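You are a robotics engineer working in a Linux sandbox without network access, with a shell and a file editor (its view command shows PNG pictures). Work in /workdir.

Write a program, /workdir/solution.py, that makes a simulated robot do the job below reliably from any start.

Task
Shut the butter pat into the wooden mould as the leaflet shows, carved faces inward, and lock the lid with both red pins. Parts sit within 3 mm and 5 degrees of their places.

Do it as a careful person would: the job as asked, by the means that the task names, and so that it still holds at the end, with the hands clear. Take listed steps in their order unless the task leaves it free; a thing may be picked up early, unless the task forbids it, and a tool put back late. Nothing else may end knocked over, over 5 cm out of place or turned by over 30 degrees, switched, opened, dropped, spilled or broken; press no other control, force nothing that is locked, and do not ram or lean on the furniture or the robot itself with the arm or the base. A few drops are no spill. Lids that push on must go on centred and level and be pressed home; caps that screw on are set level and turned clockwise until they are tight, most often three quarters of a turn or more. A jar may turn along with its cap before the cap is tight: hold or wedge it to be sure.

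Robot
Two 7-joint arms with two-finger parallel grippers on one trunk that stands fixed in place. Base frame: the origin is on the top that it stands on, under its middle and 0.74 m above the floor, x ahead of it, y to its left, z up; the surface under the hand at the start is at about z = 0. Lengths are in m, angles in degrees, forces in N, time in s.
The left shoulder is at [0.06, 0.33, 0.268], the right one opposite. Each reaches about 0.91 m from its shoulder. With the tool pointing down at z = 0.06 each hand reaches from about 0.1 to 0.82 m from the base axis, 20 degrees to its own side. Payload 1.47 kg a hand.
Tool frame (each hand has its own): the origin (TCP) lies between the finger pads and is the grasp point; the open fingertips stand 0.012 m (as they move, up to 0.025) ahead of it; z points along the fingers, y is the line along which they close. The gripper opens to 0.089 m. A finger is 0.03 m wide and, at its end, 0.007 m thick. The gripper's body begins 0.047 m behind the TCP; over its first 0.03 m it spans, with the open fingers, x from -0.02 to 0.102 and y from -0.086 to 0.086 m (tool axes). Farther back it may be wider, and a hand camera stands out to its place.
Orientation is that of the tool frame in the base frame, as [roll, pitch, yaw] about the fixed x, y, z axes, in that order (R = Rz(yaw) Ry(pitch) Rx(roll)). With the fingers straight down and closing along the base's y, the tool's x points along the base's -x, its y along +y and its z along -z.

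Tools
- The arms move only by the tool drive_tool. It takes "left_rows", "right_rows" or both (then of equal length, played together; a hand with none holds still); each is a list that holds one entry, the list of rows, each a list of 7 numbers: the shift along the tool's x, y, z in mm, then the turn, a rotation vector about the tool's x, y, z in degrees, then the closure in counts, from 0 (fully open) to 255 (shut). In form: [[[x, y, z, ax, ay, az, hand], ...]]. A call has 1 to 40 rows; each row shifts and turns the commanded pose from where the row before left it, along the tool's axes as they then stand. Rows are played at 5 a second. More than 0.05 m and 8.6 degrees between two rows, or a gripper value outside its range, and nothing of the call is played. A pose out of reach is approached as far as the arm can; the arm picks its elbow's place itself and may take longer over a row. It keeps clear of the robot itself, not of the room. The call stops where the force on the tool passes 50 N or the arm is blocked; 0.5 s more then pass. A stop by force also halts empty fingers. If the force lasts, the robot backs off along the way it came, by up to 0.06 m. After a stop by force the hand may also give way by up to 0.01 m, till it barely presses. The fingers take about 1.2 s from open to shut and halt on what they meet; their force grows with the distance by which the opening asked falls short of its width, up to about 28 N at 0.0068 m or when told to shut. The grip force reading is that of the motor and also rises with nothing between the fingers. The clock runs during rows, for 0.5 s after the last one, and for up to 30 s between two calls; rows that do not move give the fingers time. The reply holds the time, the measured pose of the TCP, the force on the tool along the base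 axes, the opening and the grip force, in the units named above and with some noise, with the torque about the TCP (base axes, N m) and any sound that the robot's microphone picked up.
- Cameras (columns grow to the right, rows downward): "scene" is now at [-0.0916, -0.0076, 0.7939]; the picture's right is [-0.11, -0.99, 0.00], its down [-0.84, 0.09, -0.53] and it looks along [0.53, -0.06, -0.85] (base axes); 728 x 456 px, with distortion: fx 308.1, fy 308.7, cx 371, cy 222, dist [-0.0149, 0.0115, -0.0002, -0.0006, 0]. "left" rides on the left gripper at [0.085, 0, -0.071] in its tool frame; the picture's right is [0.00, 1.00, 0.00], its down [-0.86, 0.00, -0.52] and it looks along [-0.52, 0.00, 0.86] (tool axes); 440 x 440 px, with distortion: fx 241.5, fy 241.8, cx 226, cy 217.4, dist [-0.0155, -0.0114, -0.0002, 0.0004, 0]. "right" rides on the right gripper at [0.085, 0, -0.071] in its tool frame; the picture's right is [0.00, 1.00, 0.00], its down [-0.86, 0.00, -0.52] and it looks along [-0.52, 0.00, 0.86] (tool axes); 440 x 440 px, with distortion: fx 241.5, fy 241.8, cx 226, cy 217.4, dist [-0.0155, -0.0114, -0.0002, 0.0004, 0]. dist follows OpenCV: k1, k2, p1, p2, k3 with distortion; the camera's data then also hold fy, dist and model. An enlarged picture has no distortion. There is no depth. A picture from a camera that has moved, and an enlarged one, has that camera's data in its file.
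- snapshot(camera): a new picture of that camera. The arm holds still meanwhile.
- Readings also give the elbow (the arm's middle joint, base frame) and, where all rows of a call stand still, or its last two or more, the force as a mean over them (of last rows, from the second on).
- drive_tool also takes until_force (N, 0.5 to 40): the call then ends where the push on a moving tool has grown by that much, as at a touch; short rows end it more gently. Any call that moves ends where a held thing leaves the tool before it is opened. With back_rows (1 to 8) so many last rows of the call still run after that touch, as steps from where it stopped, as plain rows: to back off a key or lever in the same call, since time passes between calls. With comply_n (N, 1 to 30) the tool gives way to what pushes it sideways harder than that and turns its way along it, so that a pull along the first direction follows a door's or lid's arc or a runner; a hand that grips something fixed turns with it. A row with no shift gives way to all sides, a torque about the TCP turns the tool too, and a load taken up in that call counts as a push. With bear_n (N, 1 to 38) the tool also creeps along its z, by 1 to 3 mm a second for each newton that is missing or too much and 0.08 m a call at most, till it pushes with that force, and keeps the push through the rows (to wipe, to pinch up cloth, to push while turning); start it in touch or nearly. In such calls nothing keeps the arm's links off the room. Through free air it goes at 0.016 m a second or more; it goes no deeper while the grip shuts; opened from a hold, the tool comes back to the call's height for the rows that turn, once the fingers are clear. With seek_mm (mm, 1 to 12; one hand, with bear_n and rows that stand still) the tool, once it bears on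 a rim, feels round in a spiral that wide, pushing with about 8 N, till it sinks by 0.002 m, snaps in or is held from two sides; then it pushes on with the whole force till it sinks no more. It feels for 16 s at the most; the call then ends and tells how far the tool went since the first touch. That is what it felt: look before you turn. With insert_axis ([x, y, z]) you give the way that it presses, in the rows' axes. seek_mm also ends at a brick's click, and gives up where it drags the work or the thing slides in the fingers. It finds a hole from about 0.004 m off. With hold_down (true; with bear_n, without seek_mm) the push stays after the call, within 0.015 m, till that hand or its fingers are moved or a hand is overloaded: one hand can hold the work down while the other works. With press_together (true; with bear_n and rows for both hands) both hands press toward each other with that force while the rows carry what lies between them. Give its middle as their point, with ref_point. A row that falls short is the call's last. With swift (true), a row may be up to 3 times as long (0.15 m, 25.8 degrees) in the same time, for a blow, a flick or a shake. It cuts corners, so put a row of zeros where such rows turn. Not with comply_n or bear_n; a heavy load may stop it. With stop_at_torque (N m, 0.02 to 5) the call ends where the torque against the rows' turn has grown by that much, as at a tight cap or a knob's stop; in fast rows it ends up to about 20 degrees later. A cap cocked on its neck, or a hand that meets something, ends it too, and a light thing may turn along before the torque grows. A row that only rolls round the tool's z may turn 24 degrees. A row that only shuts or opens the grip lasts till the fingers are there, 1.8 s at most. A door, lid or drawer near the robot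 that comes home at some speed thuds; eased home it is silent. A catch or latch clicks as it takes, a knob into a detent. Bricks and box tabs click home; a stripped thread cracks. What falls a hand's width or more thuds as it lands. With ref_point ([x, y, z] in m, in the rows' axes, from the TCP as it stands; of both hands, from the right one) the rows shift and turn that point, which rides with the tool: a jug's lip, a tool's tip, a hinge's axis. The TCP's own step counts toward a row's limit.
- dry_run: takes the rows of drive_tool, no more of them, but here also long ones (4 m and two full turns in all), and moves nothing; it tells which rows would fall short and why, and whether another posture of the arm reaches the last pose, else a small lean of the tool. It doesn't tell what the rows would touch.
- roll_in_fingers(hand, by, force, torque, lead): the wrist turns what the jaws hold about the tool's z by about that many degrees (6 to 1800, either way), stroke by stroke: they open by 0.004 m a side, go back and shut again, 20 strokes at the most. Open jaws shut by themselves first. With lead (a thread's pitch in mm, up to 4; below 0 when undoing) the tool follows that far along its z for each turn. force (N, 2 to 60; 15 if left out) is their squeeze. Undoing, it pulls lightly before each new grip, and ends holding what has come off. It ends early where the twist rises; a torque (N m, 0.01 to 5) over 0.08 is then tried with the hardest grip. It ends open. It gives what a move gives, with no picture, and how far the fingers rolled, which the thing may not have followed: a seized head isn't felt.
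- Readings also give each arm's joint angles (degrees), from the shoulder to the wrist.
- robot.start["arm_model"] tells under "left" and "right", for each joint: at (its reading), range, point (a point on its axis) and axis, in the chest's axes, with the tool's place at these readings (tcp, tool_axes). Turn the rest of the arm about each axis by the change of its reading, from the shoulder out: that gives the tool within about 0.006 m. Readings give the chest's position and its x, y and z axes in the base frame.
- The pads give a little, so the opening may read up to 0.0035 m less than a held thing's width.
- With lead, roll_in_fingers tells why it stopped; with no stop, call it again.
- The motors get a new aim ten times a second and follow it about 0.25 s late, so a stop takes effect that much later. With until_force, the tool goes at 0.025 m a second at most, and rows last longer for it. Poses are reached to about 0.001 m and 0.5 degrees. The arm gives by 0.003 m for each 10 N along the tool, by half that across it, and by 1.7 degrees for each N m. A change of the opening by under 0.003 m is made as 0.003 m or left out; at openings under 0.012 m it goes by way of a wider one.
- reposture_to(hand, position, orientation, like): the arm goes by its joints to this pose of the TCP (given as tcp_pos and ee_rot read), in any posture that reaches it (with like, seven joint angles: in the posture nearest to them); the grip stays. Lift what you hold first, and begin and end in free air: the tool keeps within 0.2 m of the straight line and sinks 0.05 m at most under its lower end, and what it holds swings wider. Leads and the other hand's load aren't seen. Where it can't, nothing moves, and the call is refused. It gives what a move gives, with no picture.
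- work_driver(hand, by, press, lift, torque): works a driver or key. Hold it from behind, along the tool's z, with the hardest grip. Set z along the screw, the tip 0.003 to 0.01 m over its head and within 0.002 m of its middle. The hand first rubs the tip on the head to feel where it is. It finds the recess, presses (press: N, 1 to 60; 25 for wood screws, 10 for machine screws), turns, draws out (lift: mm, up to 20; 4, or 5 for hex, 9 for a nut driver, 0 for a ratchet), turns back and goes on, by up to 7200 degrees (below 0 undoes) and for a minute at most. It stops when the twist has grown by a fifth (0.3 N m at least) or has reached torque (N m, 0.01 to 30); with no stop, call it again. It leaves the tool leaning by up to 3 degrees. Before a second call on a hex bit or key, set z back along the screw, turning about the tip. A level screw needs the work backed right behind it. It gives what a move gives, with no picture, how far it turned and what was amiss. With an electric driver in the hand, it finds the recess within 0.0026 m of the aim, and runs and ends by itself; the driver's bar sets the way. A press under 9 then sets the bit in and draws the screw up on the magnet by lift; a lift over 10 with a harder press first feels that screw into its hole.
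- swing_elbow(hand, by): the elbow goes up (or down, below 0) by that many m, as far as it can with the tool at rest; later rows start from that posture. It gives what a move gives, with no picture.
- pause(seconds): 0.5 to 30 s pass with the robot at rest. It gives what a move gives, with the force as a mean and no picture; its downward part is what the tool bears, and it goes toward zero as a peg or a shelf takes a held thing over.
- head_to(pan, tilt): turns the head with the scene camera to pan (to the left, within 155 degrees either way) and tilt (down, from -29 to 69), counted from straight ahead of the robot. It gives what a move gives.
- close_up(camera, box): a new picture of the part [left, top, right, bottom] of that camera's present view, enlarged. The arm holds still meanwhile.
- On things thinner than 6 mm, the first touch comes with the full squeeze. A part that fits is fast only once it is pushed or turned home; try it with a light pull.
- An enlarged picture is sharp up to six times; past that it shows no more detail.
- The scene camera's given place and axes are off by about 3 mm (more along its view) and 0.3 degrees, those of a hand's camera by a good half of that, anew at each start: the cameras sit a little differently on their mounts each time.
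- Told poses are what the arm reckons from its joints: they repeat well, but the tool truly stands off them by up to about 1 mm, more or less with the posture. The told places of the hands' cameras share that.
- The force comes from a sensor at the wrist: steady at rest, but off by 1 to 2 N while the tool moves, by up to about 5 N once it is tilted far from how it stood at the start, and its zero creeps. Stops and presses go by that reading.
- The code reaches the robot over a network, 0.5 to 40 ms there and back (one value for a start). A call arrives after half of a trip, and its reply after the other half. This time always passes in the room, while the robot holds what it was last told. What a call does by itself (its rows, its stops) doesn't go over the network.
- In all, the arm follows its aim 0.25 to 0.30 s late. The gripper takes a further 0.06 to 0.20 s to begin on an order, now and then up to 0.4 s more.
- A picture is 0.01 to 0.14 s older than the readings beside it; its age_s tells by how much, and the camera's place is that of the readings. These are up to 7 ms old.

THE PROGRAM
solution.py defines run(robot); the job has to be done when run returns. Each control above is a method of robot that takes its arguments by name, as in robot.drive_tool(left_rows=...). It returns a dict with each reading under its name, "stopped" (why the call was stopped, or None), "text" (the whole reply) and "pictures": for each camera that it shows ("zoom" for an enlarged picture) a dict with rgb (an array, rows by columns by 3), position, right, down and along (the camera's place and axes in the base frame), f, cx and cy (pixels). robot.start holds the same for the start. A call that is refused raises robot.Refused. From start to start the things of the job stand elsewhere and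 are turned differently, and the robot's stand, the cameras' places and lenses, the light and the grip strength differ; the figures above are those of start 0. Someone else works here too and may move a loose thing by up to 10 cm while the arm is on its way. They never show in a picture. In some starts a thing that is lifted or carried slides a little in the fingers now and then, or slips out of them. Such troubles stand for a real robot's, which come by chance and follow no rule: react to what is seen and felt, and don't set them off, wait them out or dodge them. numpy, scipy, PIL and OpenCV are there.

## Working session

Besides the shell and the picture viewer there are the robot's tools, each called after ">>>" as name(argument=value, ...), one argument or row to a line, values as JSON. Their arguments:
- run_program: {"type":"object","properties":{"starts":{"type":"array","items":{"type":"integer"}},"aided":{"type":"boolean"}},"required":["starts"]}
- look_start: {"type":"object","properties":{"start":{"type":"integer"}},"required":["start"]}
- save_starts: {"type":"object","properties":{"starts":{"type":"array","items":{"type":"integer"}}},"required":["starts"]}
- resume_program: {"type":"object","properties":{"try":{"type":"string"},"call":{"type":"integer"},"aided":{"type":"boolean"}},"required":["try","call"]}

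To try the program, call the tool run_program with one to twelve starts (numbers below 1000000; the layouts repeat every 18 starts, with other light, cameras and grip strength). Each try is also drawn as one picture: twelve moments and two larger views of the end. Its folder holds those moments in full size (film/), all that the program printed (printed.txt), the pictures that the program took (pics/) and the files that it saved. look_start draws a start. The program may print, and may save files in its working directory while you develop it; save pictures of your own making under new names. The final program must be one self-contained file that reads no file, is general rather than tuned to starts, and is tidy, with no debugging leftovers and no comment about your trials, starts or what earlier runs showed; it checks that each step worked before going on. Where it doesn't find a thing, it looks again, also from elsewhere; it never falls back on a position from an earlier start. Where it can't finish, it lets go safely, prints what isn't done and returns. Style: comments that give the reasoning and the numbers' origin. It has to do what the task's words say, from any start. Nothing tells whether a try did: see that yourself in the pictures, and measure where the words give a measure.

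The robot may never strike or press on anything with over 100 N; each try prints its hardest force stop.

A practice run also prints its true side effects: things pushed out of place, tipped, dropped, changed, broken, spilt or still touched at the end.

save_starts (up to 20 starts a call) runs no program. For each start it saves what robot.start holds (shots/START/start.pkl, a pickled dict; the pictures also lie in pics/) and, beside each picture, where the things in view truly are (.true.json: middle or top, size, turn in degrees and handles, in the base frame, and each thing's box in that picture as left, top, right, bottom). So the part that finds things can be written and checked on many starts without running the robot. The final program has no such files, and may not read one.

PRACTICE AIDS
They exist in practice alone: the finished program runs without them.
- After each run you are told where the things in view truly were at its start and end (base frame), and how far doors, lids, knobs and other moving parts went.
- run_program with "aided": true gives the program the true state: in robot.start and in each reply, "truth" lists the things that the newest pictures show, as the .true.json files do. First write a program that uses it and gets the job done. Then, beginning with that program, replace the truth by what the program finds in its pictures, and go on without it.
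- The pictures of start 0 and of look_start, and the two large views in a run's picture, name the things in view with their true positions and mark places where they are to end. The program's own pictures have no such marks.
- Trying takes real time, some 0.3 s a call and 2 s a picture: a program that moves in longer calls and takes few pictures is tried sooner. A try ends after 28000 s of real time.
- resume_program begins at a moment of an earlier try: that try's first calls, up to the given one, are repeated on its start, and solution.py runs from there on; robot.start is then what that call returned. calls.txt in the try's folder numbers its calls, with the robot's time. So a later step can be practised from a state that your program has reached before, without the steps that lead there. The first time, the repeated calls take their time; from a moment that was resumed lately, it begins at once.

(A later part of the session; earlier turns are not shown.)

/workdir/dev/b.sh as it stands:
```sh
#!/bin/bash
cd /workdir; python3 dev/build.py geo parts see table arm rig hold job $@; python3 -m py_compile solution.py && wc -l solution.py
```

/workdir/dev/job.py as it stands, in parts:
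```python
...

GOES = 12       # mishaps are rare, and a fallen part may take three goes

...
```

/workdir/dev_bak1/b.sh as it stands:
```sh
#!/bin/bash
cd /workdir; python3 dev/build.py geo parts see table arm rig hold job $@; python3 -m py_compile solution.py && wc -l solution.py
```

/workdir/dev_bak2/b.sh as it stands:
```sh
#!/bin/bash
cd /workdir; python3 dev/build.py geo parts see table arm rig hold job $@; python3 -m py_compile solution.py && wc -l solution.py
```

```bash
cd /workdir; cat dev/rig.py; cat dev/dbg.py
```

```text
from arm import *
from see import *


class Trouble(Exception):
    """A step didn't work."""


class NoWay(Trouble):
    """No move was found that gets there."""


class Arm(Chain):
    """One arm: its latest readings and its moves."""

    def __init__(self, rig, name):
        super().__init__(name, rig.robot.start)
        self.rig, self.name = rig, name
        self.note(rig.robot.start)
        self.aim = self.T               # the commanded pose, from which rows are counted
        self.closure = 0
        self.jolted = False             # a call was stopped since the grip was last checked
        self.load = None                # what the hand holds: a Body in the tool frame
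        self.lens = inv(self.T) @ View(rig.robot.start["pictures"][name]).T      # the camera's pose as told
        self.correction = np.eye(4)     # and how it truly sits
        self.calibrated = False
        self.parked = self.balls(PARKED, hand_balls(WIDEST))

    def note(self, reply):
        def read(key):
            return np.array(reply[f"{self.name}_{key}"], float)

        self.T = pose(read("tcp_pos"), Rot.from_euler("xyz", read("ee_rot"), degrees=True).as_matrix())
        self.q = np.radians(read("joint angles"))
        self.opening, self.squeeze = float(read("opening")), float(read("finger_force"))
        self.force = read("wrist_force")

    @property
    def other(self):
        return next(arm for arm in self.rig.arms if arm is not self)

    def riders(self, opening=None, load=None):
        """Balls in the tool frame for the hand and for a load."""
        balls = hand_balls(self.opening if opening is None else opening)
        if load is not None:
            points = apply(load.T, load.shape.points[::len(load.shape.points) // 40])
            balls = np.r_[balls, np.c_[points, np.full(len(points), 8 * MM)]]
        return balls

    def standing(self):
        return self.balls(self.q, self.riders(load=self.load))

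    # ----- straight moves

    def rows(self, poses):
        steps = [untwist(inv(A) @ B) for A, B in zip([self.aim] + poses, poses)]
        return [[*map(float, v[:3] / MM), *map(float, np.degrees(v[3:])), self.closure] for v in steps]

    def drive(self, poses, **options):
        """One row for each pose. Returns why the hand didn't get there, or None."""
        for i in range(0, len(poses), 40):
            part = poses[i:i + 40]
            reply = self.rig.call("drive_tool", **{f"{self.name}_rows": [self.rows(part)]}, **options)
            distance, angle = apart(self.T, part[-1])
            stop = reply["stopped"] or ("it fell short" if distance > 4 * MM or angle > 2 else None)
            self.aim = self.T if stop else part[-1]
            if stop:
                return stop
        return None

    def feel(self, T, force):
        """Goes slowly to T; tells whether something stopped the hand on the way."""
        return self.drive(between(self.aim, T, 5 * MM, 3), until_force=force) is not None

    def move(self, *poses):
        """Straight moves through free air."""
        stop = self.drive([T for A, B in zip((self.aim,) + poses, poses) for T in between(A, B, 0.025, 7)])
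        if stop:
            raise Trouble(f"the {self.name} hand was stopped: {stop}")

    def creep(self, T, force):
        """Like feel, but true to 0.3 mm or so. The joints lag by up to a millimetre, much the same all
        along a slow move, so each step is aimed off by what the readings showed after the last."""
        start, lag = self.aim, np.zeros(6)
        way = unit(T[:3, 3] - start[:3, 3]) @ T[:3, :3]
        for goal in between(start, T, 2.5 * MM, 2):
            if self.drive([goal @ twist(-lag)], until_force=force):
                return True
            error = untwist(inv(goal) @ self.T)
            error[:3] -= way * (error[:3] @ way)
            lag += 0.7 * error
        return False

    def drag(self, offset):
        """Bears down on what is just under the fingertips, with less than half of what would dent the butter, and shifts it."""
        step = max(1 * MM, np.linalg.norm(offset) / 30)     # a call has 40 rows at most
        rows = self.rows([self.aim] * 10 + between(self.aim, shift(*offset) @ self.aim, step, 2))
        self.rig.call("drive_tool", **{f"{self.name}_rows": [rows]}, bear_n=3)
        self.aim = self.T

    def set_opening(self, opening):
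        closure = int(round(255 * (1 - opening / WIDEST)))
        if closure != self.closure:
            self.closure = closure
            if self.drive([self.aim]):      # a grip that settles can pass for a loss, which ends the call early
                self.drive([self.aim])

    # ----- choosing postures

    def costs(self, q, riders, bodies, avoid=None):
        """How bad each posture is; infinite if a link comes within 10 mm of anything. The other
        arm counts as parked, unless its balls are given."""
        balls = self.balls(q, riders)
        avoid = self.other.parked if avoid is None else avoid
        gap = np.minimum.reduce([self.self_gap(balls), ball_gaps(balls, avoid).min((1, 2)) - 0.005,
                                 self.rig.gap(balls[:, 10:len(LINK_BALLS)], bodies) - 0.005])
        return np.where(gap > 0.01, self.strain(q) + (np.maximum(0, 0.04 - gap) / 0.02) ** 2, np.inf)

    def flow(self, q, poses, riders, bodies):
        """Where the straight ways through the poses take each of the postures q, and the worst cost on the way."""
        q, worst = np.array(q), np.zeros(len(q))
        for T in (T for A, B in zip(poses, poses[1:]) for T in between(A, B, 0.04, 12)):
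            alive = np.isfinite(worst)
            if not alive.any():
                break
            q[alive], reached = self.follow(q[alive], T)
            worst[alive] = np.maximum(worst[alive], np.where(reached, self.costs(q[alive], riders, bodies), np.inf))
        return q, worst

    def postures(self, poses, riders, bodies, avoid=None):
        """A dozen unlike postures at poses[0] from which the ways through the other poses are free, and their costs."""
        q = self.solve(poses[-1])
        if len(q) == 0:
            return q, np.zeros(0)
        q = q[np.argsort(self.strain(q))[:160]]
        costs, chosen = self.costs(q, riders, bodies, avoid), []
        for i in np.argsort(costs):
            if np.isfinite(costs[i]) and len(chosen) < 12 and all(abs(q[i] - q[j]).max() > 0.35 for j in chosen):
                chosen.append(i)
        q, worst = self.flow(q[chosen], poses[::-1], riders, bodies)
        worst = np.maximum(worst, costs[chosen])
        return q[np.isfinite(worst)], worst[np.isfinite(worst)]

    # ----- free moves by the joints

    def route(self, goal, bodies):
        """Postures to pass on the way to `goal`, found by growing random trees from both ends."""
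        riders, other = self.riders(load=self.load), self.other.standing()

        def gap(q):
            balls = self.balls(q, riders)
            return np.minimum.reduce([self.self_gap(balls) + 0.005, ball_gaps(balls, other).min((1, 2)) - 0.01,
                                      self.rig.gap(balls[:, 10:], bodies), (balls[:, 10:, 2] - balls[:, 10:, 3]).min(1) - 0.05])

        ends = np.array([self.q, goal])
        allowed = np.minimum(gap(ends) - 0.003, 0.025)
        lean = max(0.9 if self.load else 1.7, *(np.arccos(-self.frames(ends)[0][:, 6, 2, 2]) + 0.15))

        def free(a, b):
            q = np.linspace(a, b, 2 + int(abs(b - a).max() / 0.035))
            # Ends that are closer to something than 25 mm may be left at that distance.
            needed = np.minimum(0.025, (allowed + 0.05 * abs(q[:, None] - ends).max(2)).min(1))
            return (-self.frames(q)[0][:, 6, 2, 2] > math.cos(lean)).all() and (gap(q) > needed).all()

        if free(*ends):
            return [goal]
        random = np.random.default_rng(0)
        trees = [[ends[0]], [ends[1]]], [[None], [None]]
        for attempt in range(1500):
            side = attempt % 2
            nodes, others = trees[0][side], trees[0][1 - side]
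            wish = ends[0] + random.random() * (ends[1] - ends[0]) + random.normal(0, 0.25 + attempt / 1200, 7)
            wish = wish.clip(self.limits[:, 0] + 0.1, self.limits[:, 1] - 0.1)
            near = int(np.linalg.norm(np.array(nodes) - wish, axis=1).argmin())
            new = nodes[near] + (wish - nodes[near]) * min(1, 0.6 / abs(wish - nodes[near]).max())
            if not free(nodes[near], new):
                continue
            nodes.append(new)
            trees[1][side].append(near)
            meet = int(np.linalg.norm(np.array(others) - new, axis=1).argmin())
            if free(new, others[meet]):
                halves = []
                for tree, i in ((0, meet if side else len(nodes) - 1), (1, len(nodes) - 1 if side else meet)):
                    halves.append([])
                    while i is not None:
                        halves[-1].append(trees[0][tree][i])
                        i = trees[1][tree][i]
                way, short = halves[0][::-1] + halves[1], []
                while len(way) > 1:
                    way = way[next(k for k in range(len(way) - 1, 0, -1) if k == 1 or free(way[0], way[k])):]
                    short.append(way[0])
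                return short
        return None

    def legs(self, a, b):
        """Splits a joint move till each leg keeps to reposture_to's corridor with room to spare."""
        places = self.frames(np.linspace(a, b, 15))[1][:, 6]
        straight = np.linspace(places[0], places[-1], 15)
        if np.linalg.norm(places - straight, axis=1).max() < 0.14 and places[:, 2].min() > straight[:, 2].min() - 0.035:
            return [b]
        return self.legs(a, (a + b) / 2) + self.legs((a + b) / 2, b)

    def reposture(self, q, splits=4):
        """One leg. Where the robot finds no way, it is given shorter ones; a very short one is as good as straight."""
        T = self.tool(q)
        try:
            reply = self.rig.call("reposture_to", hand=self.name, position=T[:3, 3].tolist(), like=np.degrees(q).tolist(),
                                  orientation=Rot.from_matrix(T[:3, :3]).as_euler("xyz", degrees=True).tolist())
        except Trouble:
            if abs(q - self.q).max() < 0.25:
                return self.move(T)
            if not splits:
                raise
            self.reposture((self.q + q) / 2, splits - 1)
            return self.reposture(q, splits - 1)
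        if reply["stopped"]:
            raise Trouble(f"the {self.name} arm was stopped: {reply['stopped']}")
        self.aim = T

    def travel(self, goal, bodies):
        if abs(goal - self.q).max() < (0.3 if goal is PARKED else 0.02):       # there the robot picks an elbow 10 degrees off
            return
        route = self.route(goal, bodies)
        if route is None:
            raise NoWay(f"no free way for the {self.name} arm")
        for q in [leg for a, b in zip([self.q] + route, route) for leg in self.legs(a, b)]:
            self.reposture(q)

    # ----- pictures

    def look(self, points=None):
        """A picture from the hand's camera, enlarged round the points if there are any."""
        if points is None:
            picture = self.rig.call("snapshot", camera=self.name)["pictures"][self.name]
        else:
            lens = self.rig.robot.start["pictures"][self.name]
            picture = self.rig.close_up(self.name, lens, self.T @ self.lens, points)
        hands = [Body(hand_shape(round(arm.opening / MM)), arm.T) for arm in self.rig.arms]
        return View(picture, self.correction, hands)

    def calibrate(self):
        """Finds how the camera sits on its mount from the outline of the wide open fingers."""
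        self.set_opening(WIDEST)
        ends = np.array(mirrored(finger_pieces(WIDEST, 28), 1)) * MM
        view = self.look(apply(self.T, ends.reshape(-1, 3)))
        fingers = Shape(apply(inv(self.lens), ends) / MM, 1)
        fingers.sharp[:] = False        # black on black: only the outline shows
        view.blockers = []
        # The mounts are said to be off by about 1.5 mm, more along the view, and by 0.15 degrees.
        found = fit(fingers, view.T, [view], spread((1.2, 1.2, 2.5), 0.15))
        if found.match > 0.45:
            self.correction, self.calibrated = inv(found.T) @ view.T, True


class Rig:
    """The robot with both arms."""

    def __init__(self, robot):
        self.robot = robot
        self.arms = [Arm(self, "left"), Arm(self, "right")]
        self.area = None                # the corners of the table's part that is known to be clear

    def call(self, control, **arguments):
        try:
            reply = getattr(self.robot, control)(**arguments)
        except self.robot.Refused as refusal:
            raise Trouble(f"{control} was refused: {refusal}") from None
        if "left_tcp_pos" in reply:
            for arm in self.arms:
                arm.note(reply)
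                if reply["stopped"]:        # then the robot aims for where it stands
                    arm.aim, arm.jolted = arm.T, True
        return reply

    def gap(self, balls, bodies):
        """Room round the balls. Where the cameras haven't surveyed, things up to 0.3 m tall may stand."""
        outside = 1.0 if self.area is None else np.maximum(self.area[0] - balls[..., :2], balls[..., :2] - self.area[1]).max(-1)
        return np.minimum(room_gap(balls, bodies), np.maximum(-outside, balls[..., 2] - 0.3 - balls[..., 3]).min(-1))

    def close_up(self, camera, lens, T, points):
        local = apply(inv(T), points)
        uv = [lens["cx"], lens["cy"]] + lens["f"] * local[:, :2] / np.maximum(local[:, 2:], 0.02)
        size = np.array(lens["rgb"].shape[1::-1])
        low, high = uv.min(0).clip(0, size), uv.max(0).clip(0, size)
        half = size / 2 * np.clip(((high - low + 12) / size).max(), 1 / 6, 1)     # no more detail past 6 times
        middle = ((low + high) / 2).clip(half, size - half)
        corners = [int(v) for v in np.r_[middle - half, middle + half]]
        return self.call("close_up", camera=camera, box=corners)["pictures"]["zoom"]

    def overview(self):
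        """The scene camera's view of the whole table, from four pictures enlarged 2.5 times."""
        self.call("head_to", pan=0, tilt=60)
        wide = View(self.call("snapshot", camera="scene")["pictures"]["scene"])
        tiles = [View(self.call("close_up", camera="scene", box=[u, v, u + 291, v + 182])["pictures"]["zoom"])
                 for u in (95, 360) for v in (50, 185)]
        return mosaic(wide, tiles).cover(np.concatenate([arm.standing() for arm in self.arms] + [NECK[:5]]))
from job import *


import os, pickle, time, traceback
np.set_printoptions(precision=2, suppress=True, linewidth=200)
_LOG = open("log.txt", "w"); _N = [0]; _EV = []; _JOB = []; _T0 = time.time(); _CLOCK = [0]; _TRUTH = {}; _FIT = [None]
_print = print
def _log(*a):
    _LOG.write(f"[{_N[0]} {_CLOCK[0]:.0f}s] " + " ".join(map(str, a)) + "\n"); _LOG.flush()
def print(*a):
    _log("PRINT", *a)
    if str(a[0]).startswith(("Not done", "!", "Done", "Taking")): _print(f"[{_N[0]}]", *a)
def _p(T): return "None" if T is None else f"({T[0,3]*1e3:.1f},{T[1,3]*1e3:.1f},{T[2,3]*1e3:.1f} y{heading(T):.1f} t{math.degrees(math.acos(min(1,abs(T[2,2])))):.1f})"
def _v(T): return untwist(T) * [1e3, 1e3, 1e3, 57.3, 57.3, 57.3]
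def _state():
    j = _JOB[0]; f = _FIT[0]
    return dict(things=[{k: v for k, v in vars(t).items() if k != "shape"} for t in j.table.things], area=j.rig.area,
                arms=[dict(T=a.T, q=a.q, aim=a.aim, opening=a.opening, closure=a.closure, correction=a.correction, calibrated=a.calibrated, lens=a.lens, load=a.load and a.load.T) for a in j.rig.arms],
                fitting=f and dict(kind=f.kind, thing=f.thing and j.table.things.index(f.thing), arm=f.arm and f.arm.name, watcher=f.watcher and f.watcher.name, seat=f.seat, home=f.home, grasp=f.grasp and tuple(f.grasp)))
_call = Rig.call
def _logged_call(self, control, **k):
    try: r = _call(self, control, **k)
    except Trouble as e:
        _log("REFUSED", e); raise
    _N[0] += 1; _CLOCK[0] = r.get("clock", _CLOCK[0])
    if r.get("truth"): _TRUTH[_N[0]] = r["truth"]
    name = k.get("hand") or k.get("camera") or ("left" if "left_rows" in k else "right")
    a = next((a for a in self.arms if a.name == name), None)
    if control in ("drive_tool", "reposture_to", "pause"):
        rows = k.get(name + "_rows", [[]])[0]
        _log("   ", control[:5], name[0], len(rows), _p(a.T), f"F{a.force} o{a.opening*1e3:.1f} g{a.squeeze}", r["stopped"] or "", f"dq{abs(np.degrees(a.q) - k['like']).max():.0f}" if "like" in k else "")
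        extra = [l for l in r["text"].split("\n") if not l.startswith(("left_", "right_", "clock", "chest", "head", "truth", "left joints", "right joints", "stopped"))]
        if extra: _log("    TEXT", " | ".join(extra)[:300])
    return r
Rig.call = _logged_call
_match = Table.match
def _logged_match(self, thing, T, views, *a, **k):
    f = _match(self, thing, T, views, *a, **k)
    _EV.append(dict(n=_N[0], views=[getattr(v, "n", None) for v in views], viewT=[v.T for v in views], i=self.things.index(thing), T0=T, T=f.T, match=f.match, seen=f.seen, args=(a, k), state=_state()))
    if getattr(views[0], "n", None): _log("     fit", thing.kind, len(views), f"m{f.match:.2f} q{f.merit:.2f} s{f.seen:.2f}", _p(f.T), _v(inv(T) @ f.T))
    return f
Table.match = _logged_match
_look = Arm.look
def _logged_look(self, *a):
    v = _look(self, *a); v.n = (_N[0], self.name); return v
Arm.look = _logged_look
def _wrap(name, f):
    def g(self, *a, **k):
        if isinstance(self, Fitting): _FIT[0] = self
        _log("==", name, getattr(self, "kind", ""), *[getattr(x, "kind", getattr(x, "name", x if isinstance(x, (str, bool, float)) else "")) for x in a])
        _STATES[_N[0], name] = _state(); before = isinstance(self, Fitting) and self.arm and self.arm.load and self.arm.load.T
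        try: r = f(self, *a, **k)
        except Trouble as e:
            _log("TROUBLE in", name, e); raise
        if name in ("retrieve",): _log("      found", _p(a[0].T), a[0].faced)
        if name in ("review",): _log("      review", r, *[_v(t.seat) for t in self.table.fitted()[-2:]])
        if name in ("survey", "search"):
            for t in self.table.things: _log("     ", t.kind, _p(t.T), "" if t.faced else "unfaced", "" if t.seat is None else "fitted")
        if name == "sight": _log("  slid", _v(inv(before) @ self.arm.load.T), "off seat", _v(inv(self.base.T @ self.seat) @ self.thing.T), f"m{_EV[-1]['match']:.2f}")
        if name == "measure" and not self.thing.held: _log("  off seat", _v(inv(self.base.T @ self.seat) @ self.thing.T), f"m{_EV[-1]['match']:.2f}")
        return r
    return g
_STATES = {}
for _c in (Scout, Fitting):
    for _name, _f in list(vars(_c).items()):
        if callable(_f) and not _name.startswith("_") and _name not in ("holds", "step", "miss", "aside", "left", "hand", "onward", "shortfall", "views", "go", "find", "park", "over_butter", "watch", "let_go", "deliver", "inspect"): setattr(_c, _name, _wrap(_name, _f))
_init = Scout.__init__
def _job_init(self, *a):
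    _init(self, *a); _JOB.append(self)
Scout.__init__ = _job_init
_run = run
def run(robot):
    try: _run(robot)
    except Exception:
        _log(traceback.format_exc()); _print(traceback.format_exc()[-600:])
    finally:
        _log("real time", time.time() - _T0, "cpu", time.process_time())
        pickle.dump(dict(events=_EV, states=_STATES, truth=_TRUTH, last=_state(), start={k: v for k, v in robot.start.items()}), open("log.pkl", "wb"))
```

```bash
cd /workdir; sed -i 's/^GOES = 12 /GOES = 16 /' dev/job.py; grep -n "^GOES" dev/job.py; cat dev/p2.py; cd dev; (timeout 550 python3 p2.py 0 1 2 > /tmp/p2a.txt 2>&1 &); timeout 550 python3 p2.py 3 4 5 > /tmp/p2b.txt 2>&1; sleep 5; cat /tmp/p2a.txt /tmp/p2b.txt
```

```text
591:GOES = 16       # mishaps are rare, and a fallen part may take three goes
from data import *; from hold import *
class Fake:
    def __init__(s,n): s.start=pickle.load(open(f'/workdir/shots/{n}/start.pkl','rb'))
def setup(s):
    rig=Rig(Fake(s));tb=Table()
    for k,T in truth(s):
        t=next(t for t in tb.things if t.kind==k and t.T is None);t.T=T@turn(Z,180) if k in SIDES else T;t.faced=True
    for a in rig.arms: a.q=PARKED;a.T=a.tool(PARKED);a.opening=.03
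    pts=np.concatenate([t.corners for t in tb.known()]+[[a.shoulder for a in rig.arms]])[:,:2]
    rig.area=pts.min(0)-.05,pts.max(0)+.05
    return rig,tb
def plan_all(rig,tb):
    P=Planner(rig,tb);line=''
    for k in ['tall side']*2+['low side']*2+['butter','lid','pin','pin']:
        t0=time.time()
        plan=P.fetch([t for t in tb.things if t.kind==k and t.seat is None],grasps(k),P.ways_in);t1=time.time()
        if plan:
            th,arm,g,q=plan
            poses=P.reach(th,g);q,c=arm.flow(q[None],poses,arm.riders(.03),tb.standing(th));arm.q=q[0];arm.T=poses[-1];arm.opening=HANDLING[k].width*MM
            arm.load=Body(th.shape,inv(g.tool));th.held=True
            d=P.delivery(arm,th,g,arm.T,q,np.zeros(1),P.ways_in);way=P.way_in(th,d.goal,g.tool)
            arm.q=arm.flow(q,[arm.T]+d.route,arm.riders(),tb.standing())[0][0] if isinstance(d.route,list) else d.route;arm.T=arm.tool(arm.q);arm.other.q=PARKED
            t2=time.time();w=P.watchpoint(arm,th,way,g.tool);ws='NOWATCH'
            if w: ws='' if w[0].route(w[1],tb.standing()) else 'NOROUTE'
            spots=P.clearings(th);dn=P.delivery(arm,th,g,arm.T,arm.q[None],np.zeros(1),functools.partial(P.ways_down,spots=spots))
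            line+=f' {k[:3]}:{arm.name[0]} g{g.cost:.1f} d{d.cost:.0f}{"" if isinstance(d.route,list) else "J"} s{P.shortfall(k,d.goal,g.tool)*1e3:.0f} {ws} {t1-t0:.0f}s {len(spots)}{"" if dn else "NODOWN"}|'
            th.seat=d.goal;th.T=tb.base.T@d.goal;th.held=False;arm.load=None;arm.opening=.03
        else:
            line+=f' {k[:3]}:FAIL|';th=next(t for t in tb.things if t.kind==k and t.seat is None);th.seat=P.free_seats(k)[0];th.T=tb.base.T@th.seat
    return line
if __name__=='__main__':
  for s in map(int,sys.argv[1:]): print(s,plan_all(*setup(s)),flush=True)
0  tal:l g0.0 d1 s0  1s 4| tal:r g2.0 d1 s0  1s 4| low:r g0.0 d0 s0  1s 4| low:l g0.0 d1 s0  1s 4| but:r g1.5 d1 s34  10s 4| lid:l g1.0 d1 s0  0s 4| pin:r g2.2 d1 s24  3s 4| pin:r g2.8 d1 s24  2s 4|
1  tal:l g0.0 d1 s0  1s 4| tal:r g2.0 d1 s0  1s 4| low:r g0.0 d1 s0  1s 4| low:l g0.5 d10J s15  0s 4| but:l g0.0 d2 s30  15s 4| lid:l g1.0 d1 s0  2s 3| pin:l g1.0 d2 s24  5s 4| pin:l g2.2 d2 s24  4s 4|
2  tal:l g2.0 d1 s0  2s 4| tal:r g2.0 d1 s0  1s 4| low:r g0.0 d1 s0  1s 4| low:r g2.0 d3 s0  1s 4| but:l g0.0 d2 s30  24s 4| lid:r g1.0 d0 s0  1s 3| pin:l g0.0 d1 s23  2s 4| pin:l g0.0 d3 s23  6s 4|
3  tal:l g0.0 d2 s0  1s 4| tal:l g0.0 d7J s0  1s 4| low:l g0.0 d1 s0  1s 4| low:l g0.0 d3 s0  1s 4| but:l g0.0 d2 s30  22s 4| lid:r g0.0 d1 s0  1s 4| pin:l g0.0 d1 s23  2s 4| pin:l g0.8 d3 s23  5s 4|
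4  tal:r g0.0 d1 s0  1s 4| tal:l g2.0 d1 s0  1s 4| low:l g0.0 d0 s0  0s 4| low:l g0.0 d2 s0  1s 4| but:r g1.5 d1 s34  10s 4| lid:l g2.0 d0 s0  2s 4| pin:r g2.2 d1 s24  3s 4| pin:r g2.8 d1 s24  2s 4|
5  tal:l g2.0 d1 s0  2s 4| tal:l g0.0 d4 s0  1s 4| low:r g0.0 d1 s0  1s 4| low:l g0.0 d1 s0  1s 4| but:l g0.0 d2 s30  24s 4| lid:r g1.0 d0 s0  1s 4| pin:l g0.0 d1 s23  3s 4| pin:r g1.2 d1 s23  8s 4|
```

```bash
cd /workdir; sed -i 's/^_MAXDROPS = .*/_MAXDROPS = {"tall side": 0, "low side": 1, "butter": 1, "lid": 1, "pin": 3}/' dev/drop.py; dev/b.sh dbg drop
```

```text
2457 solution.py
```

>>> run_program(
  starts=[98,99,100,101,102,103],
)

```text
start 98: the program ran to its end; ended at 3320 s after 1578 calls; force stops 0; side effects: none; picture: runs/023_start98/film.png
truly, at the start (base frame, m): butter mould base middle [0.418, -0.075, 0.058], turned 106.0 degrees; tall carved side middle [0.168, 0.064, 0.044], turned 1.0 degrees; low carved side middle [0.169, 0.004, 0.04], turned 1.0 degrees; tall carved side middle [0.17, -0.056, 0.044], turned 1.0 degrees; low carved side middle [0.171, -0.116, 0.04], turned 1.0 degrees; butter pat middle [0.689, -0.285, 0.023], turned 91.0 degrees; mould lid middle [0.655, 0.011, 0.035], turned -112.0 degrees; locking pin middle [0.774, -0.093, 0.027], turned 1.0 degrees; locking pin middle [0.839, -0.092, 0.027], turned 1.0 degrees; slotted rack middle [0.17, -0.026, 0.011], turned 1.0 degrees; butter board middle [0.752, -0.029, 0.013], turned 1.0 degrees
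truly, at the end (base frame, m): butter mould base middle [0.419, -0.075, 0.058], turned 106.0 degrees; tall carved side middle [0.456, -0.063, 0.044], turned -74.0 degrees; low carved side middle [0.429, -0.113, 0.048], turned -164.0 degrees; tall carved side middle [0.379, -0.086, 0.044], turned 106.0 degrees; low carved side middle [0.407, -0.036, 0.048], turned 16.0 degrees; mould lid middle [0.418, -0.075, 0.093], turned 106.0 degrees; locking pin middle [0.44, -0.15, 0.095], turned 106.0 degrees; locking pin middle [0.396, -0.001, 0.095], turned 106.0 degrees; thermos pump button middle [0.48, 0.71, 0.304], slid to -0.0 (shut 0.0, open 0.026); pump thermos lid middle [0.48, 0.709, 0.275], turned to 0.0 degrees (shut 0.0, open 100.0); pump thermos middle [0.48, 0.709, 0.135], turned 0.0 degrees; dinner plate middle [0.22, 0.63, 0.021], turned -90.0 degrees
truly, parts that move: pump thermos lid turns from 0 (shut) to 100 (open) degrees: 0 at the start, 0 to 0 on the way, 0 at the end; thermos pump button slides from 0 (shut) to 26 (open) mm: -0 at the start, -0 to -0 on the way, -0 at the end
[41] Taking stock again, as the tall side has slipped out.
[174] Taking stock again, as dropped the low side.
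[207] Taking stock again, as the carved face of a tall side can't be told.
[384] Taking stock again, as the low side has to be laid down in a better way.
[438] Taking stock again, as the low side has to be laid down in a better way.
[568] Taking stock again, as dropped the butter.
[684] Taking stock again, as dropped the lid.
[848] Taking stock again, as the lid has to be laid down in a better way.
[852] Taking stock again, as the lid has slipped out.
[1006] Taking stock again, as the fingers missed the lid.
[1050] Taking stock again, as the lid has to be laid down in a better way.
[1102] Taking stock again, as the lid has to be laid down in a better way.
[1198] Taking stock again, as dropped the pin.
[1246] Taking stock again, as dropped the pin.
[1349] Taking stock again, as dropped the pin.
[1423] Taking stock again, as the pin has to be laid down in a better way.
[1427] Taking stock again, as the pin has slipped out.
[1475] Taking stock again, as the pin has to be laid down in a better way.
[1578] Done: the mould is shut and locked.

start 99: the program ran to its end; ended at 1119 s after 816 calls; force stops 0; side effects: none; picture: runs/023_start99/film.png
truly, at the start (base frame, m): butter mould base middle [0.243, 0.094, 0.058], turned -162.0 degrees; tall carved side middle [0.406, 0.337, 0.044], turned -109.0 degrees; low carved side middle [0.349, 0.356, 0.04], turned -109.0 degrees; tall carved side middle [0.292, 0.375, 0.044], turned -109.0 degrees; low carved side middle [0.236, 0.394, 0.04], turned -109.0 degrees; butter pat middle [0.118, -0.119, 0.023], turned -36.0 degrees; mould lid middle [0.39, -0.301, 0.035], turned -113.0 degrees; locking pin middle [0.26, -0.21, 0.027], turned -90.0 degrees; locking pin middle [0.26, -0.275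, 0.027], turned -90.0 degrees; butter board middle [0.325, -0.19, 0.013], turned -90.0 degrees; butter mould leaflet middle [0.603, -0.255, 0.133], turned -85.0 degrees; slotted rack middle [0.321, 0.366, 0.011], turned -109.0 degrees
truly, at the end (base frame, m): butter mould base middle [0.242, 0.094, 0.058], turned -162.0 degrees; tall carved side middle [0.255, 0.056, 0.044], turned -162.0 degrees; low carved side middle [0.205, 0.083, 0.048], turned 108.0 degrees; tall carved side middle [0.231, 0.132, 0.044], turned 18.0 degrees; low carved side middle [0.281, 0.107, 0.048], turned -72.0 degrees; mould lid middle [0.242, 0.094, 0.093], turned -162.0 degrees; locking pin middle [0.316, 0.118, 0.095], turned -162.0 degrees; locking pin middle [0.168, 0.069, 0.095], turned -162.0 degrees
[195] Taking stock again, as dropped the low side.
[323] Taking stock again, as dropped the butter.
[432] Taking stock again, as dropped the lid.
[527] Taking stock again, as dropped the pin.
[567] Taking stock again, as dropped the pin.
[608] Taking stock again, as dropped the pin.
[717] Taking stock again, as the pin has to be laid down in a better way.
[816] Done: the mould is shut and locked.

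start 100: the program ran to its end; ended at 1390 s after 905 calls; force stops 0; side effects: none; picture: runs/023_start100/film.png
truly, at the start (base frame, m): butter mould base middle [0.281, 0.127, 0.058], turned 0.0 degrees; tall carved side middle [0.408, 0.405, 0.044], turned -78.0 degrees; low carved side middle [0.349, 0.392, 0.04], turned -78.0 degrees; tall carved side middle [0.291, 0.379, 0.044], turned -78.0 degrees; low carved side middle [0.232, 0.366, 0.04], turned -78.0 degrees; butter pat middle [0.077, -0.119, 0.023], turned -140.0 degrees; mould lid middle [0.38, -0.261, 0.035], turned -83.0 degrees; locking pin middle [0.26, -0.21, 0.027], turned -90.0 degrees; locking pin middle [0.26, -0.275, 0.027], turned -90.0 degrees; butter board middle [0.325, -0.19, 0.013], turned -90.0 degrees; butter mould leaflet middle [0.573, -0.252, 0.133], turned -91.0 degrees; slotted rack middle [0.32, 0.386, 0.011], turned -78.0 degrees
truly, at the end (base frame, m): butter mould base middle [0.281, 0.126, 0.058], turned 0.0 degrees; tall carved side middle [0.28, 0.087, 0.044], turned 179.0 degrees; low carved side middle [0.321, 0.126, 0.048], turned -91.0 degrees; tall carved side middle [0.282, 0.167, 0.044], turned 0.0 degrees; low carved side middle [0.241, 0.127, 0.048], turned 88.0 degrees; mould lid middle [0.281, 0.126, 0.093], turned 179.0 degrees; locking pin middle [0.358, 0.125, 0.095], turned 177.0 degrees; locking pin middle [0.202, 0.126, 0.095], turned -1.0 degrees
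[130] Taking stock again, as dropped the low side.
[290] Taking stock again, as the low side has to be laid down in a better way.
[400] Taking stock again, as dropped the butter.
[532] Taking stock again, as dropped the lid.
[570] Taking stock again, as the lid has to be laid down in a better way.
[667] Taking stock again, as dropped the pin.
[711] Taking stock again, as dropped the pin.
[751] Taking stock again, as dropped the pin.
[905] Done: the mould is shut and locked.

start 101: the program ran to its end; ended at 2164 s after 1302 calls; force stops 0; side effects: none; picture: runs/023_start101/film.png
truly, at the start (base frame, m): butter mould base middle [0.456, -0.097, 0.058], turned -101.0 degrees; tall carved side middle [0.212, 0.068, 0.044], turned -3.0 degrees; low carved side middle [0.209, 0.008, 0.04], turned -3.0 degrees; tall carved side middle [0.205, -0.052, 0.044], turned -3.0 degrees; low carved side middle [0.202, -0.111, 0.04], turned -3.0 degrees; butter pat middle [0.718, -0.207, 0.023], turned -177.0 degrees; mould lid middle [0.679, 0.079, 0.035], turned 175.0 degrees; locking pin middle [0.76, -0.09, 0.027], turned 0.0 degrees; locking pin middle [0.825, -0.09, 0.027], turned 0.0 degrees; slotted rack middle [0.207, -0.022, 0.011], turned -3.0 degrees
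truly, at the end (base frame, m): butter mould base middle [0.456, -0.098, 0.058], turned -102.0 degrees; tall carved side middle [0.496, -0.105, 0.044], turned -102.0 degrees; low carved side middle [0.448, -0.136, 0.048], turned 168.0 degrees; tall carved side middle [0.417, -0.089, 0.044], turned 78.0 degrees; low carved side middle [0.464, -0.058, 0.048], turned -12.0 degrees; mould lid middle [0.457, -0.097, 0.093], turned -102.0 degrees; locking pin middle [0.472, -0.021, 0.095], turned 78.0 degrees; locking pin middle [0.441, -0.175, 0.095], turned 79.0 degrees; thermos pump button middle [0.48, 0.71, 0.304], slid to -0.0 (shut 0.0, open 0.026); pump thermos lid middle [0.48, 0.709, 0.275], turned to 0.0 degrees (shut 0.0, open 100.0); pump thermos middle [0.48, 0.709, 0.135], turned 0.0 degrees; dinner plate middle [0.22, 0.63, 0.021], turned -90.0 degrees
truly, parts that move: thermos pump button slides from 0 (shut) to 26 (open) mm: -0 at the start, -0 to -0 on the way, -0 at the end; pump thermos lid turns from 0 (shut) to 100 (open) degrees: 0 at the start, 0 to 0 on the way, 0 at the end
[146] Taking stock again, as the right hand was stopped: stopped in row 10 (right hand): the held thing left the tool; the commanded pose is now the measured one.
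[259] Taking stock again, as the low side has to be laid down in a better way.
[327] Taking stock again, as the low side has slid too far in the fingers.
[384] Taking stock again, as dropped the low side.
[423] Taking stock again, as the low side has to be laid down in a better way.
[427] Taking stock again, as the low side has slipped out.
[472] Taking stock again, as the low side has slipped out.
[519] Taking stock again, as the low side has slipped out.
[564] Taking stock again, as the low side has to be laid down in a better way.
[616] Taking stock again, as the low side has to be laid down in a better way.
[667] Taking stock again, as the low side has to be laid down in a better way.
[787] Taking stock again, as dropped the butter.
[898] Taking stock again, as the lid isn't where it should be.
[949] Taking stock again, as dropped the lid.
[1045] Taking stock again, as dropped the pin.
[1094] Taking stock again, as dropped the pin.
[1139] Taking stock again, as dropped the pin.
[1302] Done: the mould is shut and locked.

start 102: the program ran to its end; ended at 1095 s after 684 calls; force stops 0; side effects: none; picture: runs/023_start102/film.png
truly, at the start (base frame, m): butter mould base middle [0.215, 0.111, 0.058], turned 11.0 degrees; tall carved side middle [0.358, 0.4, 0.044], turned -74.0 degrees; low carved side middle [0.3, 0.384, 0.04], turned -74.0 degrees; tall carved side middle [0.242, 0.367, 0.044], turned -74.0 degrees; low carved side middle [0.184, 0.351, 0.04], turned -74.0 degrees; butter pat middle [0.128, -0.166, 0.029], turned 149.0 degrees; mould lid middle [0.341, -0.338, 0.035], turned 88.0 degrees; locking pin middle [0.21, -0.26, 0.027], turned -90.0 degrees; locking pin middle [0.21, -0.325, 0.027], turned -90.0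 degrees; butter mould leaflet middle [0.567, -0.28, 0.133], turned -87.0 degrees; slotted rack middle [0.271, 0.376, 0.011], turned -74.0 degrees; butter board middle [0.275, -0.24, 0.013], turned -90.0 degrees
truly, at the end (base frame, m): butter mould base middle [0.215, 0.111, 0.058], turned 11.0 degrees; tall carved side middle [0.224, 0.073, 0.044], turned -169.0 degrees; low carved side middle [0.254, 0.12, 0.048], turned -78.0 degrees; tall carved side middle [0.208, 0.151, 0.044], turned 11.0 degrees; low carved side middle [0.176, 0.104, 0.048], turned 101.0 degrees; mould lid middle [0.215, 0.111, 0.093], turned 11.0 degrees; locking pin middle [0.292, 0.126, 0.095], turned 10.0 degrees; locking pin middle [0.138, 0.096, 0.095], turned -169.0 degrees
truly, parts that move: pump thermos lid turns from 0 (shut) to 100 (open) degrees: 0 at the start, 0 to 0 on the way, 0 at the end; thermos pump button slides from 0 (shut) to 26 (open) mm: -0 at the start, -0 to -0 on the way, -0 at the end
[251] Taking stock again, as dropped the butter.
[360] Taking stock again, as dropped the lid.
[470] Taking stock again, as the lid has to be laid down in a better way.
[684] Done: the mould is shut and locked.

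start 103: the program ran to its end; ended at 1353 s after 893 calls; force stops 0; side effects: none; picture: runs/023_start103/film.png
truly, at the start (base frame, m): butter mould base middle [0.325, -0.252, 0.058], turned -35.0 degrees; tall carved side middle [0.414, 0.136, 0.044], turned -80.0 degrees; low carved side middle [0.355, 0.126, 0.04], turned -80.0 degrees; tall carved side middle [0.296, 0.115, 0.044], turned -80.0 degrees; low carved side middle [0.237, 0.105, 0.04], turned -80.0 degrees; butter pat middle [0.19, -0.505, 0.033], turned -153.0 degrees; mould lid middle [0.373, -0.526, 0.035], turned -80.0 degrees; locking pin middle [0.253, -0.567, 0.027], turned -80.0 degrees; locking pin middle [0.264, -0.631, 0.027], turned -80.0 degrees; slotted rack middle [0.326, 0.121, 0.011], turned -80.0 degrees; butter board middle [0.314, -0.536, 0.013], turned -80.0 degrees
truly, at the end (base frame, m): butter mould base middle [0.325, -0.252, 0.058], turned -35.0 degrees; tall carved side middle [0.348, -0.219, 0.044], turned -35.0 degrees; low carved side middle [0.358, -0.275, 0.048], turned -124.0 degrees; tall carved side middle [0.302, -0.285, 0.044], turned 145.0 degrees; low carved side middle [0.293, -0.23, 0.048], turned 56.0 degrees; mould lid middle [0.325, -0.252, 0.093], turned -35.0 degrees; locking pin middle [0.261, -0.207, 0.095], turned -35.0 degrees; locking pin middle [0.39, -0.296, 0.095], turned 146.0 degrees
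truly, parts that move: thermos pump button slides from 0 (shut) to 26 (open) mm: -0 at the start, -0 to -0 on the way, -0 at the end
[126] Taking stock again, as dropped the low side.
[223] Taking stock again, as the low side has to be laid down in a better way.
[273] Taking stock again, as the low side has to be laid down in a better way.
[322] Taking stock again, as the right hand was stopped: stopped in row 4 (right hand): the held thing left the tool; the commanded pose is now the measured one.
[362] Taking stock again, as the low side has to be laid down in a better way.
[491] Taking stock again, as dropped the butter.
[648] Taking stock again, as dropped the pin.
[685] Taking stock again, as dropped the pin.
[740] Taking stock again, as dropped the pin.
[893] Done: the mould is shut and locked.
```

```bash
cd /workdir; cat dev/lg.sh; ls runs/023_start101; dev/lg.sh 023_start101 415 530 all | cut -c1-220 | grep -v "     fit\|== choose\|== lodged" | head -120
```

```text
#!/bin/bash
# lg.sh run from to [all]
f=$(ls -d /workdir/runs/$1)/log.txt
awk -v a=$2 -v b=$3 '{n=substr($1,2)+0; if (n>=a && n<=b) print}' $f | if [ "$4" = all ]; then cat; elif [ "$4" = mov ]; then grep -v "   fit \|== measure"; else grep -v "   fit \|    drive\|    repos\|== measure\|== sight\|TEXT"; fi | cut -c1-190
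calls.txt
film
film.png
log.pkl
log.txt
pics
printed.txt
solution.py
[416 609s]     drive l 5 (448.1,59.2,63.0 y91.9 t5.6) F[0.2 0.2 0.4] o73.6 g0.0  
[418 609s] == pick low side
[419 610s]     drive l 2 (448.5,59.2,55.6 y91.9 t5.6) F[0.3 0.  0.4] o73.6 g0.1  
[420 612s]     drive l 6 (445.8,56.5,27.7 y91.9 t5.6) F[0.4 0.1 0.7] o73.6 g0.1  
[421 614s]     drive l 1 (446.2,57.1,28.2 y91.9 t5.6) F[0.2 0.3 0.7] o68.8 g27.3  
[422 615s]     pause r 0 (188.4,-849.6,369.7 y-75.3 t4.0) F[0.1 0.5 0.1] o11.8 g0.0  
[423 618s]     drive l 6 (445.7,57.7,57.5 y91.9 t5.6) F[ 0.4  0.  -0.3] o68.8 g27.1  
[423 618s] TROUBLE in run the low side has to be laid down in a better way
[423 618s] PRINT Taking stock again, as the low side has to be laid down in a better way.
[423 618s] == recover low side
[423 618s] == clear_hand low side
[423 618s] == withdraw low side
[424 620s]     drive l 6 (445.5,57.1,88.3 y91.9 t5.6) F[ 0.4  0.1 -0.3] o68.8 g27.3  
[425 621s]     drive l 17 (445.4,56.9,106.6 y91.9 t5.6) F[0.1 0.  0.4] o54.4 g1.2 stopped in row 5 (left hand): the held thing left the tool; the commanded pose is now the measured one 
[425 621s] == lay_down low side
[425 621s] == carry low side 
[426 623s]     drive l 7 (440.3,152.4,166.6 y90.0 t15.1) F[0.6 0.1 0.6] o0.0 g22.3  
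[427 625s]     pause r 0 (188.4,-849.5,369.7 y-75.3 t4.0) F[0.1 0.4 0.3] o11.8 g0.1  
[427 625s] TROUBLE in carry the low side has slipped out
[427 625s] TROUBLE in lay_down the low side has slipped out
[427 625s] TROUBLE in clear_hand the low side has slipped out
[427 625s] TROUBLE in recover the low side has slipped out
[427 625s] PRINT Taking stock again, as the low side has slipped out.
[427 625s] == recover low side
[427 625s] == clear_hand low side
[428 626s]     drive l 1 (440.4,152.2,166.4 y90.0 t15.1) F[0.6 0.2 0.6] o71.8 g0.0  
[428 626s] == withdraw low side
[428 626s] == retrieve  low side
[428 626s] == look_twice   0.15
[429 628s]     repos l 0 (370.9,87.5,153.9 y84.1 t49.2) F[0.2 0.5 0.6] o71.8 g0.0  dq0
[430 630s]     repos l 0 (354.1,-29.2,181.2 y60.0 t56.4) F[0.7 0.7 0.3] o71.8 g0.1  dq1
[432 633s]     repos l 0 (523.6,411.0,436.3 y71.7 t24.8) F[0.3 0.2 0.3] o71.8 g0.1  dq1
[433 635s]     repos l 0 (187.1,850.2,369.4 y75.3 t4.2) F[0.3 0.1 0.4] o71.8 g0.0  dq8
[434 638s]     repos r 0 (548.7,-468.4,430.2 y32.9 t21.0) F[ 0.6  0.3 -0.8] o11.8 g0.0  dq5
[435 640s]     repos r 0 (523.7,-31.5,182.3 y119.2 t55.9) F[ 0.   1.  -0.1] o11.8 g0.0  dq2
[436 640s]       found (440.1,55.6,6.9 y3.1 t73.9) True
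[436 640s] == survey 
[437 673s]     repos r 0 (548.6,-472.7,434.8 y32.9 t21.9) F[ 0.5  0.5 -0.8] o11.8 g0.1  dq4
[438 676s]     repos r 0 (188.2,-850.7,370.0 y-75.3 t4.3) F[-0.1  0.3 -0.1] o11.8 g0.0  dq8
[444 677s]       leaflet (845.2,293.7,-0.5 y-1.0 t0.4)  
[444 677s]       base (454.9,-97.1,-2.4 y78.5 t0.1)  
[444 677s]       board (742.4,-20.6,-0.1 y-0.2 t0.1)  
[444 677s]       rack (206.2,-19.5,-0.8 y-3.5 t0.1)  
[444 677s]       tall side (415.8,-89.5,7.6 y-101.5 t0.2)  fitted
[444 677s]       tall side (494.7,-104.8,7.5 y78.5 t0.3)  fitted
[444 677s]       low side (440.1,55.6,6.9 y3.1 t73.9)  
[444 677s]       low side (463.1,-57.8,15.6 y168.5 t0.5)  fitted
[444 677s]       lid (683.2,83.3,8.8 y174.5 t0.6)  
[444 677s]       butter (717.3,-200.8,0.9 y-0.0 t0.4)  
[444 677s]       pin (827.2,-85.9,26.7 y89.8 t0.1)  
[444 677s]       pin (762.2,-85.7,26.8 y89.8 t0.1)  
[444 677s] == review 
[444 677s] == look_twice   0.13
[445 682s]     repos r 0 (526.3,-406.2,465.7 y-70.9 t26.8) F[-0.2  0.1 -0.1] o11.8 g0.0  dq2
[446 684s]     repos r 0 (368.9,52.4,207.9 y-60.2 t56.1) F[-0.4  0.1 -0.4] o11.8 g0.0  dq0
[448 687s]     repos r 0 (524.0,-408.2,469.9 y-71.2 t26.1) F[-0.1 -0.9  0.7] o11.8 g0.0  dq1
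[449 689s]     repos r 0 (187.7,-851.0,369.3 y-75.5 t4.1) F[ 0.2  0.4 -0.6] o11.8 g0.0  dq8
[450 691s]     repos l 0 (541.8,478.3,443.2 y-31.9 t19.1) F[0.2 0.2 0.2] o71.8 g0.2  dq1
[451 694s]     repos l 0 (540.6,52.6,206.5 y-119.9 t56.1) F[0.6 0.1 0.3] o71.8 g0.1  dq2
[452 694s]       review True [  0.41 -40.48   9.82  -0.15  -0.09  -0.04] [40.14 -0.2  17.89 -0.    0.51 89.93]
[452 694s] == run low side
[452 694s] == approach low side
[452 694s] == check_on  
[453 702s]     drive r 1 (187.2,-850.1,369.2 y-75.4 t4.0) F[-0.1  0.2  0. ] o73.3 g0.1  
[454 704s]     repos l 0 (541.6,481.3,447.4 y-32.0 t20.1) F[0.5 0.  0.1] o71.8 g0.1  dq4
[455 707s]     repos l 0 (186.5,850.1,368.8 y75.4 t4.4) F[0.3 0.1 0.2] o71.8 g0.1  dq8
[456 709s]     repos r 0 (528.2,-631.8,531.5 y-8.4 t28.9) F[-0.2  0.  -0.6] o73.3 g0.2  dq3
[457 710s]     repos r 0 (694.9,-185.3,465.6 y61.7 t35.7) F[-0.4  0.6 -0.7] o73.3 g0.1  dq1
[458 712s]     repos r 0 (445.1,65.7,104.8 y93.1 t4.1) F[-0.2  0.1 -0.4] o73.3 g0.1  dq2
[458 712s] == hover low side
[461 714s]     drive r 4 (446.1,63.8,88.3 y93.1 t4.3) F[-0.3  0.3  0.1] o73.3 g0.0  
[464 717s]     drive r 5 (444.2,63.7,64.0 y93.2 t4.3) F[-0.2  0.2 -0.3] o73.3 g0.0  
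[466 717s] == pick low side
[467 719s]     drive r 2 (443.9,63.3,56.8 y93.2 t4.3) F[0.1 0.2 0.2] o73.3 g0.0  
[468 721s]     drive r 6 (441.4,62.0,27.8 y93.2 t4.3) F[-0.2  0.1  0.2] o73.3 g0.2  
[469 722s]     drive r 1 (441.9,62.0,28.7 y93.2 t4.3) F[-0.3  0.4  0.6] o68.8 g26.8  
[470 724s]     pause r 0 (441.8,62.0,28.7 y93.2 t4.3) F[0.1 0.4 0.2] o68.8 g26.8  
[471 726s]     drive r 6 (441.4,62.7,58.9 y93.2 t4.2) F[-0.1  0.  -0.3] o50.7 g1.2 stopped in row 6 (right hand): the held thing left the tool; the commanded pose is now the measured one 
[472 727s]     pause r 0 (441.4,62.7,59.0 y93.2 t4.3) F[-0.3  0.2 -0.2] o0.0 g23.1  
[472 727s] TROUBLE in pick the low side has slipped out
[472 727s] TROUBLE in run the low side has slipped out
[472 727s] PRINT Taking stock again, as the low side has slipped out.
[472 727s] == recover low side
[472 727s] == clear_hand low side
[473 729s]     drive r 1 (441.4,62.7,58.9 y93.2 t4.3) F[-0.3  0.  -0.3] o71.8 g0.1  
[473 729s] == withdraw low side
[474 731s]     drive r 6 (442.0,63.1,88.9 y93.1 t4.2) F[-0.3  0.3  0. ] o71.8 g0.0  
[475 735s]     drive r 16 (441.9,63.1,164.1 y93.1 t4.2) F[-0.1  0.2  0.3] o71.8 g0.0  
[475 735s] == retrieve  low side
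[475 735s] == look_twice   0.15
[476 738s]     repos r 0 (731.4,-214.2,538.0 y109.3 t46.8) F[-0.5  0.5 -0.9] o71.8 g0.0  dq0
[477 740s]     repos r 0 (528.9,-123.7,182.3 y120.1 t56.0) F[-0.2  0.8 -0.5] o71.8 g0.1  dq0
[479 743s]     repos r 0 (523.0,-116.5,236.4 y85.4 t43.1) F[-0.2  0.8 -0.1] o71.8 g0.0  dq1
[480 745s]     repos r 0 (508.8,-512.5,454.7 y13.9 t12.1) F[0.1 0.6 0.2] o71.8 g0.1  dq4
[481 748s]     repos r 0 (187.6,-850.1,369.2 y-75.4 t4.1) F[-0.5  0.3 -0.1] o71.8 g0.1  dq8
[482 750s]     repos l 0 (533.8,342.1,527.7 y69.7 t35.6) F[0.4 0.3 0.2] o71.8 g0.1  dq1
[483 753s]     repos l 0 (356.5,-123.5,181.5 y60.3 t56.1) F[0.5 0.1 0.4] o71.8 g0.1  dq1
[484 753s]       found (440.7,67.0,5.0 y-6.1 t71.4) True
[484 753s] == survey 
[485 786s]     repos l 0 (529.6,343.0,536.6 y70.5 t35.2) F[0.6 0.2 0.3] o71.8 g0.0  dq1
[486 789s]     repos l 0 (188.4,849.3,369.7 y75.4 t4.1) F[ 0.8 -0.1  0.2] o71.8 g0.1  dq8
[492 790s]       leaflet (845.2,293.7,-0.5 y-1.0 t0.4)  
[492 790s]       base (453.4,-96.8,-2.2 y77.6 t0.1)  
[492 790s]       board (742.4,-20.6,-0.1 y-0.2 t0.1)  
[492 790s]       rack (206.2,-19.5,-0.8 y-3.5 t0.1)  
[492 790s]       tall side (414.5,-88.5,7.8 y-102.4 t0.3)  fitted
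[492 790s]       tall side (493.1,-105.1,7.6 y77.5 t0.1)  fitted
[492 790s]       low side (440.7,67.0,5.0 y-6.1 t71.4)  
[492 790s]       low side (462.3,-57.6,15.6 y167.5 t0.6)  fitted
[492 790s]       lid (683.2,83.3,8.8 y174.5 t0.6)  
[492 790s]       butter (717.3,-200.8,0.9 y-0.0 t0.4)  
[492 790s]       pin (827.2,-85.9,26.7 y89.8 t0.1)  
[492 790s]       pin (762.2,-85.7,26.8 y89.8 t0.1)  
[492 790s] == review 
[492 790s] == look_twice   0.13
[493 795s]     repos r 0 (526.5,-404.9,463.8 y-70.4 t27.0) F[-0.1  0.3  0.4] o71.8 g0.2  dq2
[494 798s]     repos r 0 (366.8,52.7,207.8 y-59.9 t56.1) F[-0.5  0.4  0.2] o71.8 g0.1  dq0
[496 801s]     repos r 0 (524.6,-404.2,467.0 y-70.8 t26.4) F[0.  0.2 0.5] o71.8 g0.1  dq1
[497 804s]     repos r 0 (188.1,-849.2,369.7 y-75.2 t4.1) F[0.1 0.5 0.1] o71.8 g0.1  dq8
[498 807s]     repos l 0 (540.7,479.4,442.1 y-31.9 t19.5) F[0.7 0.2 0.2] o71.8 g0.0  dq0
```

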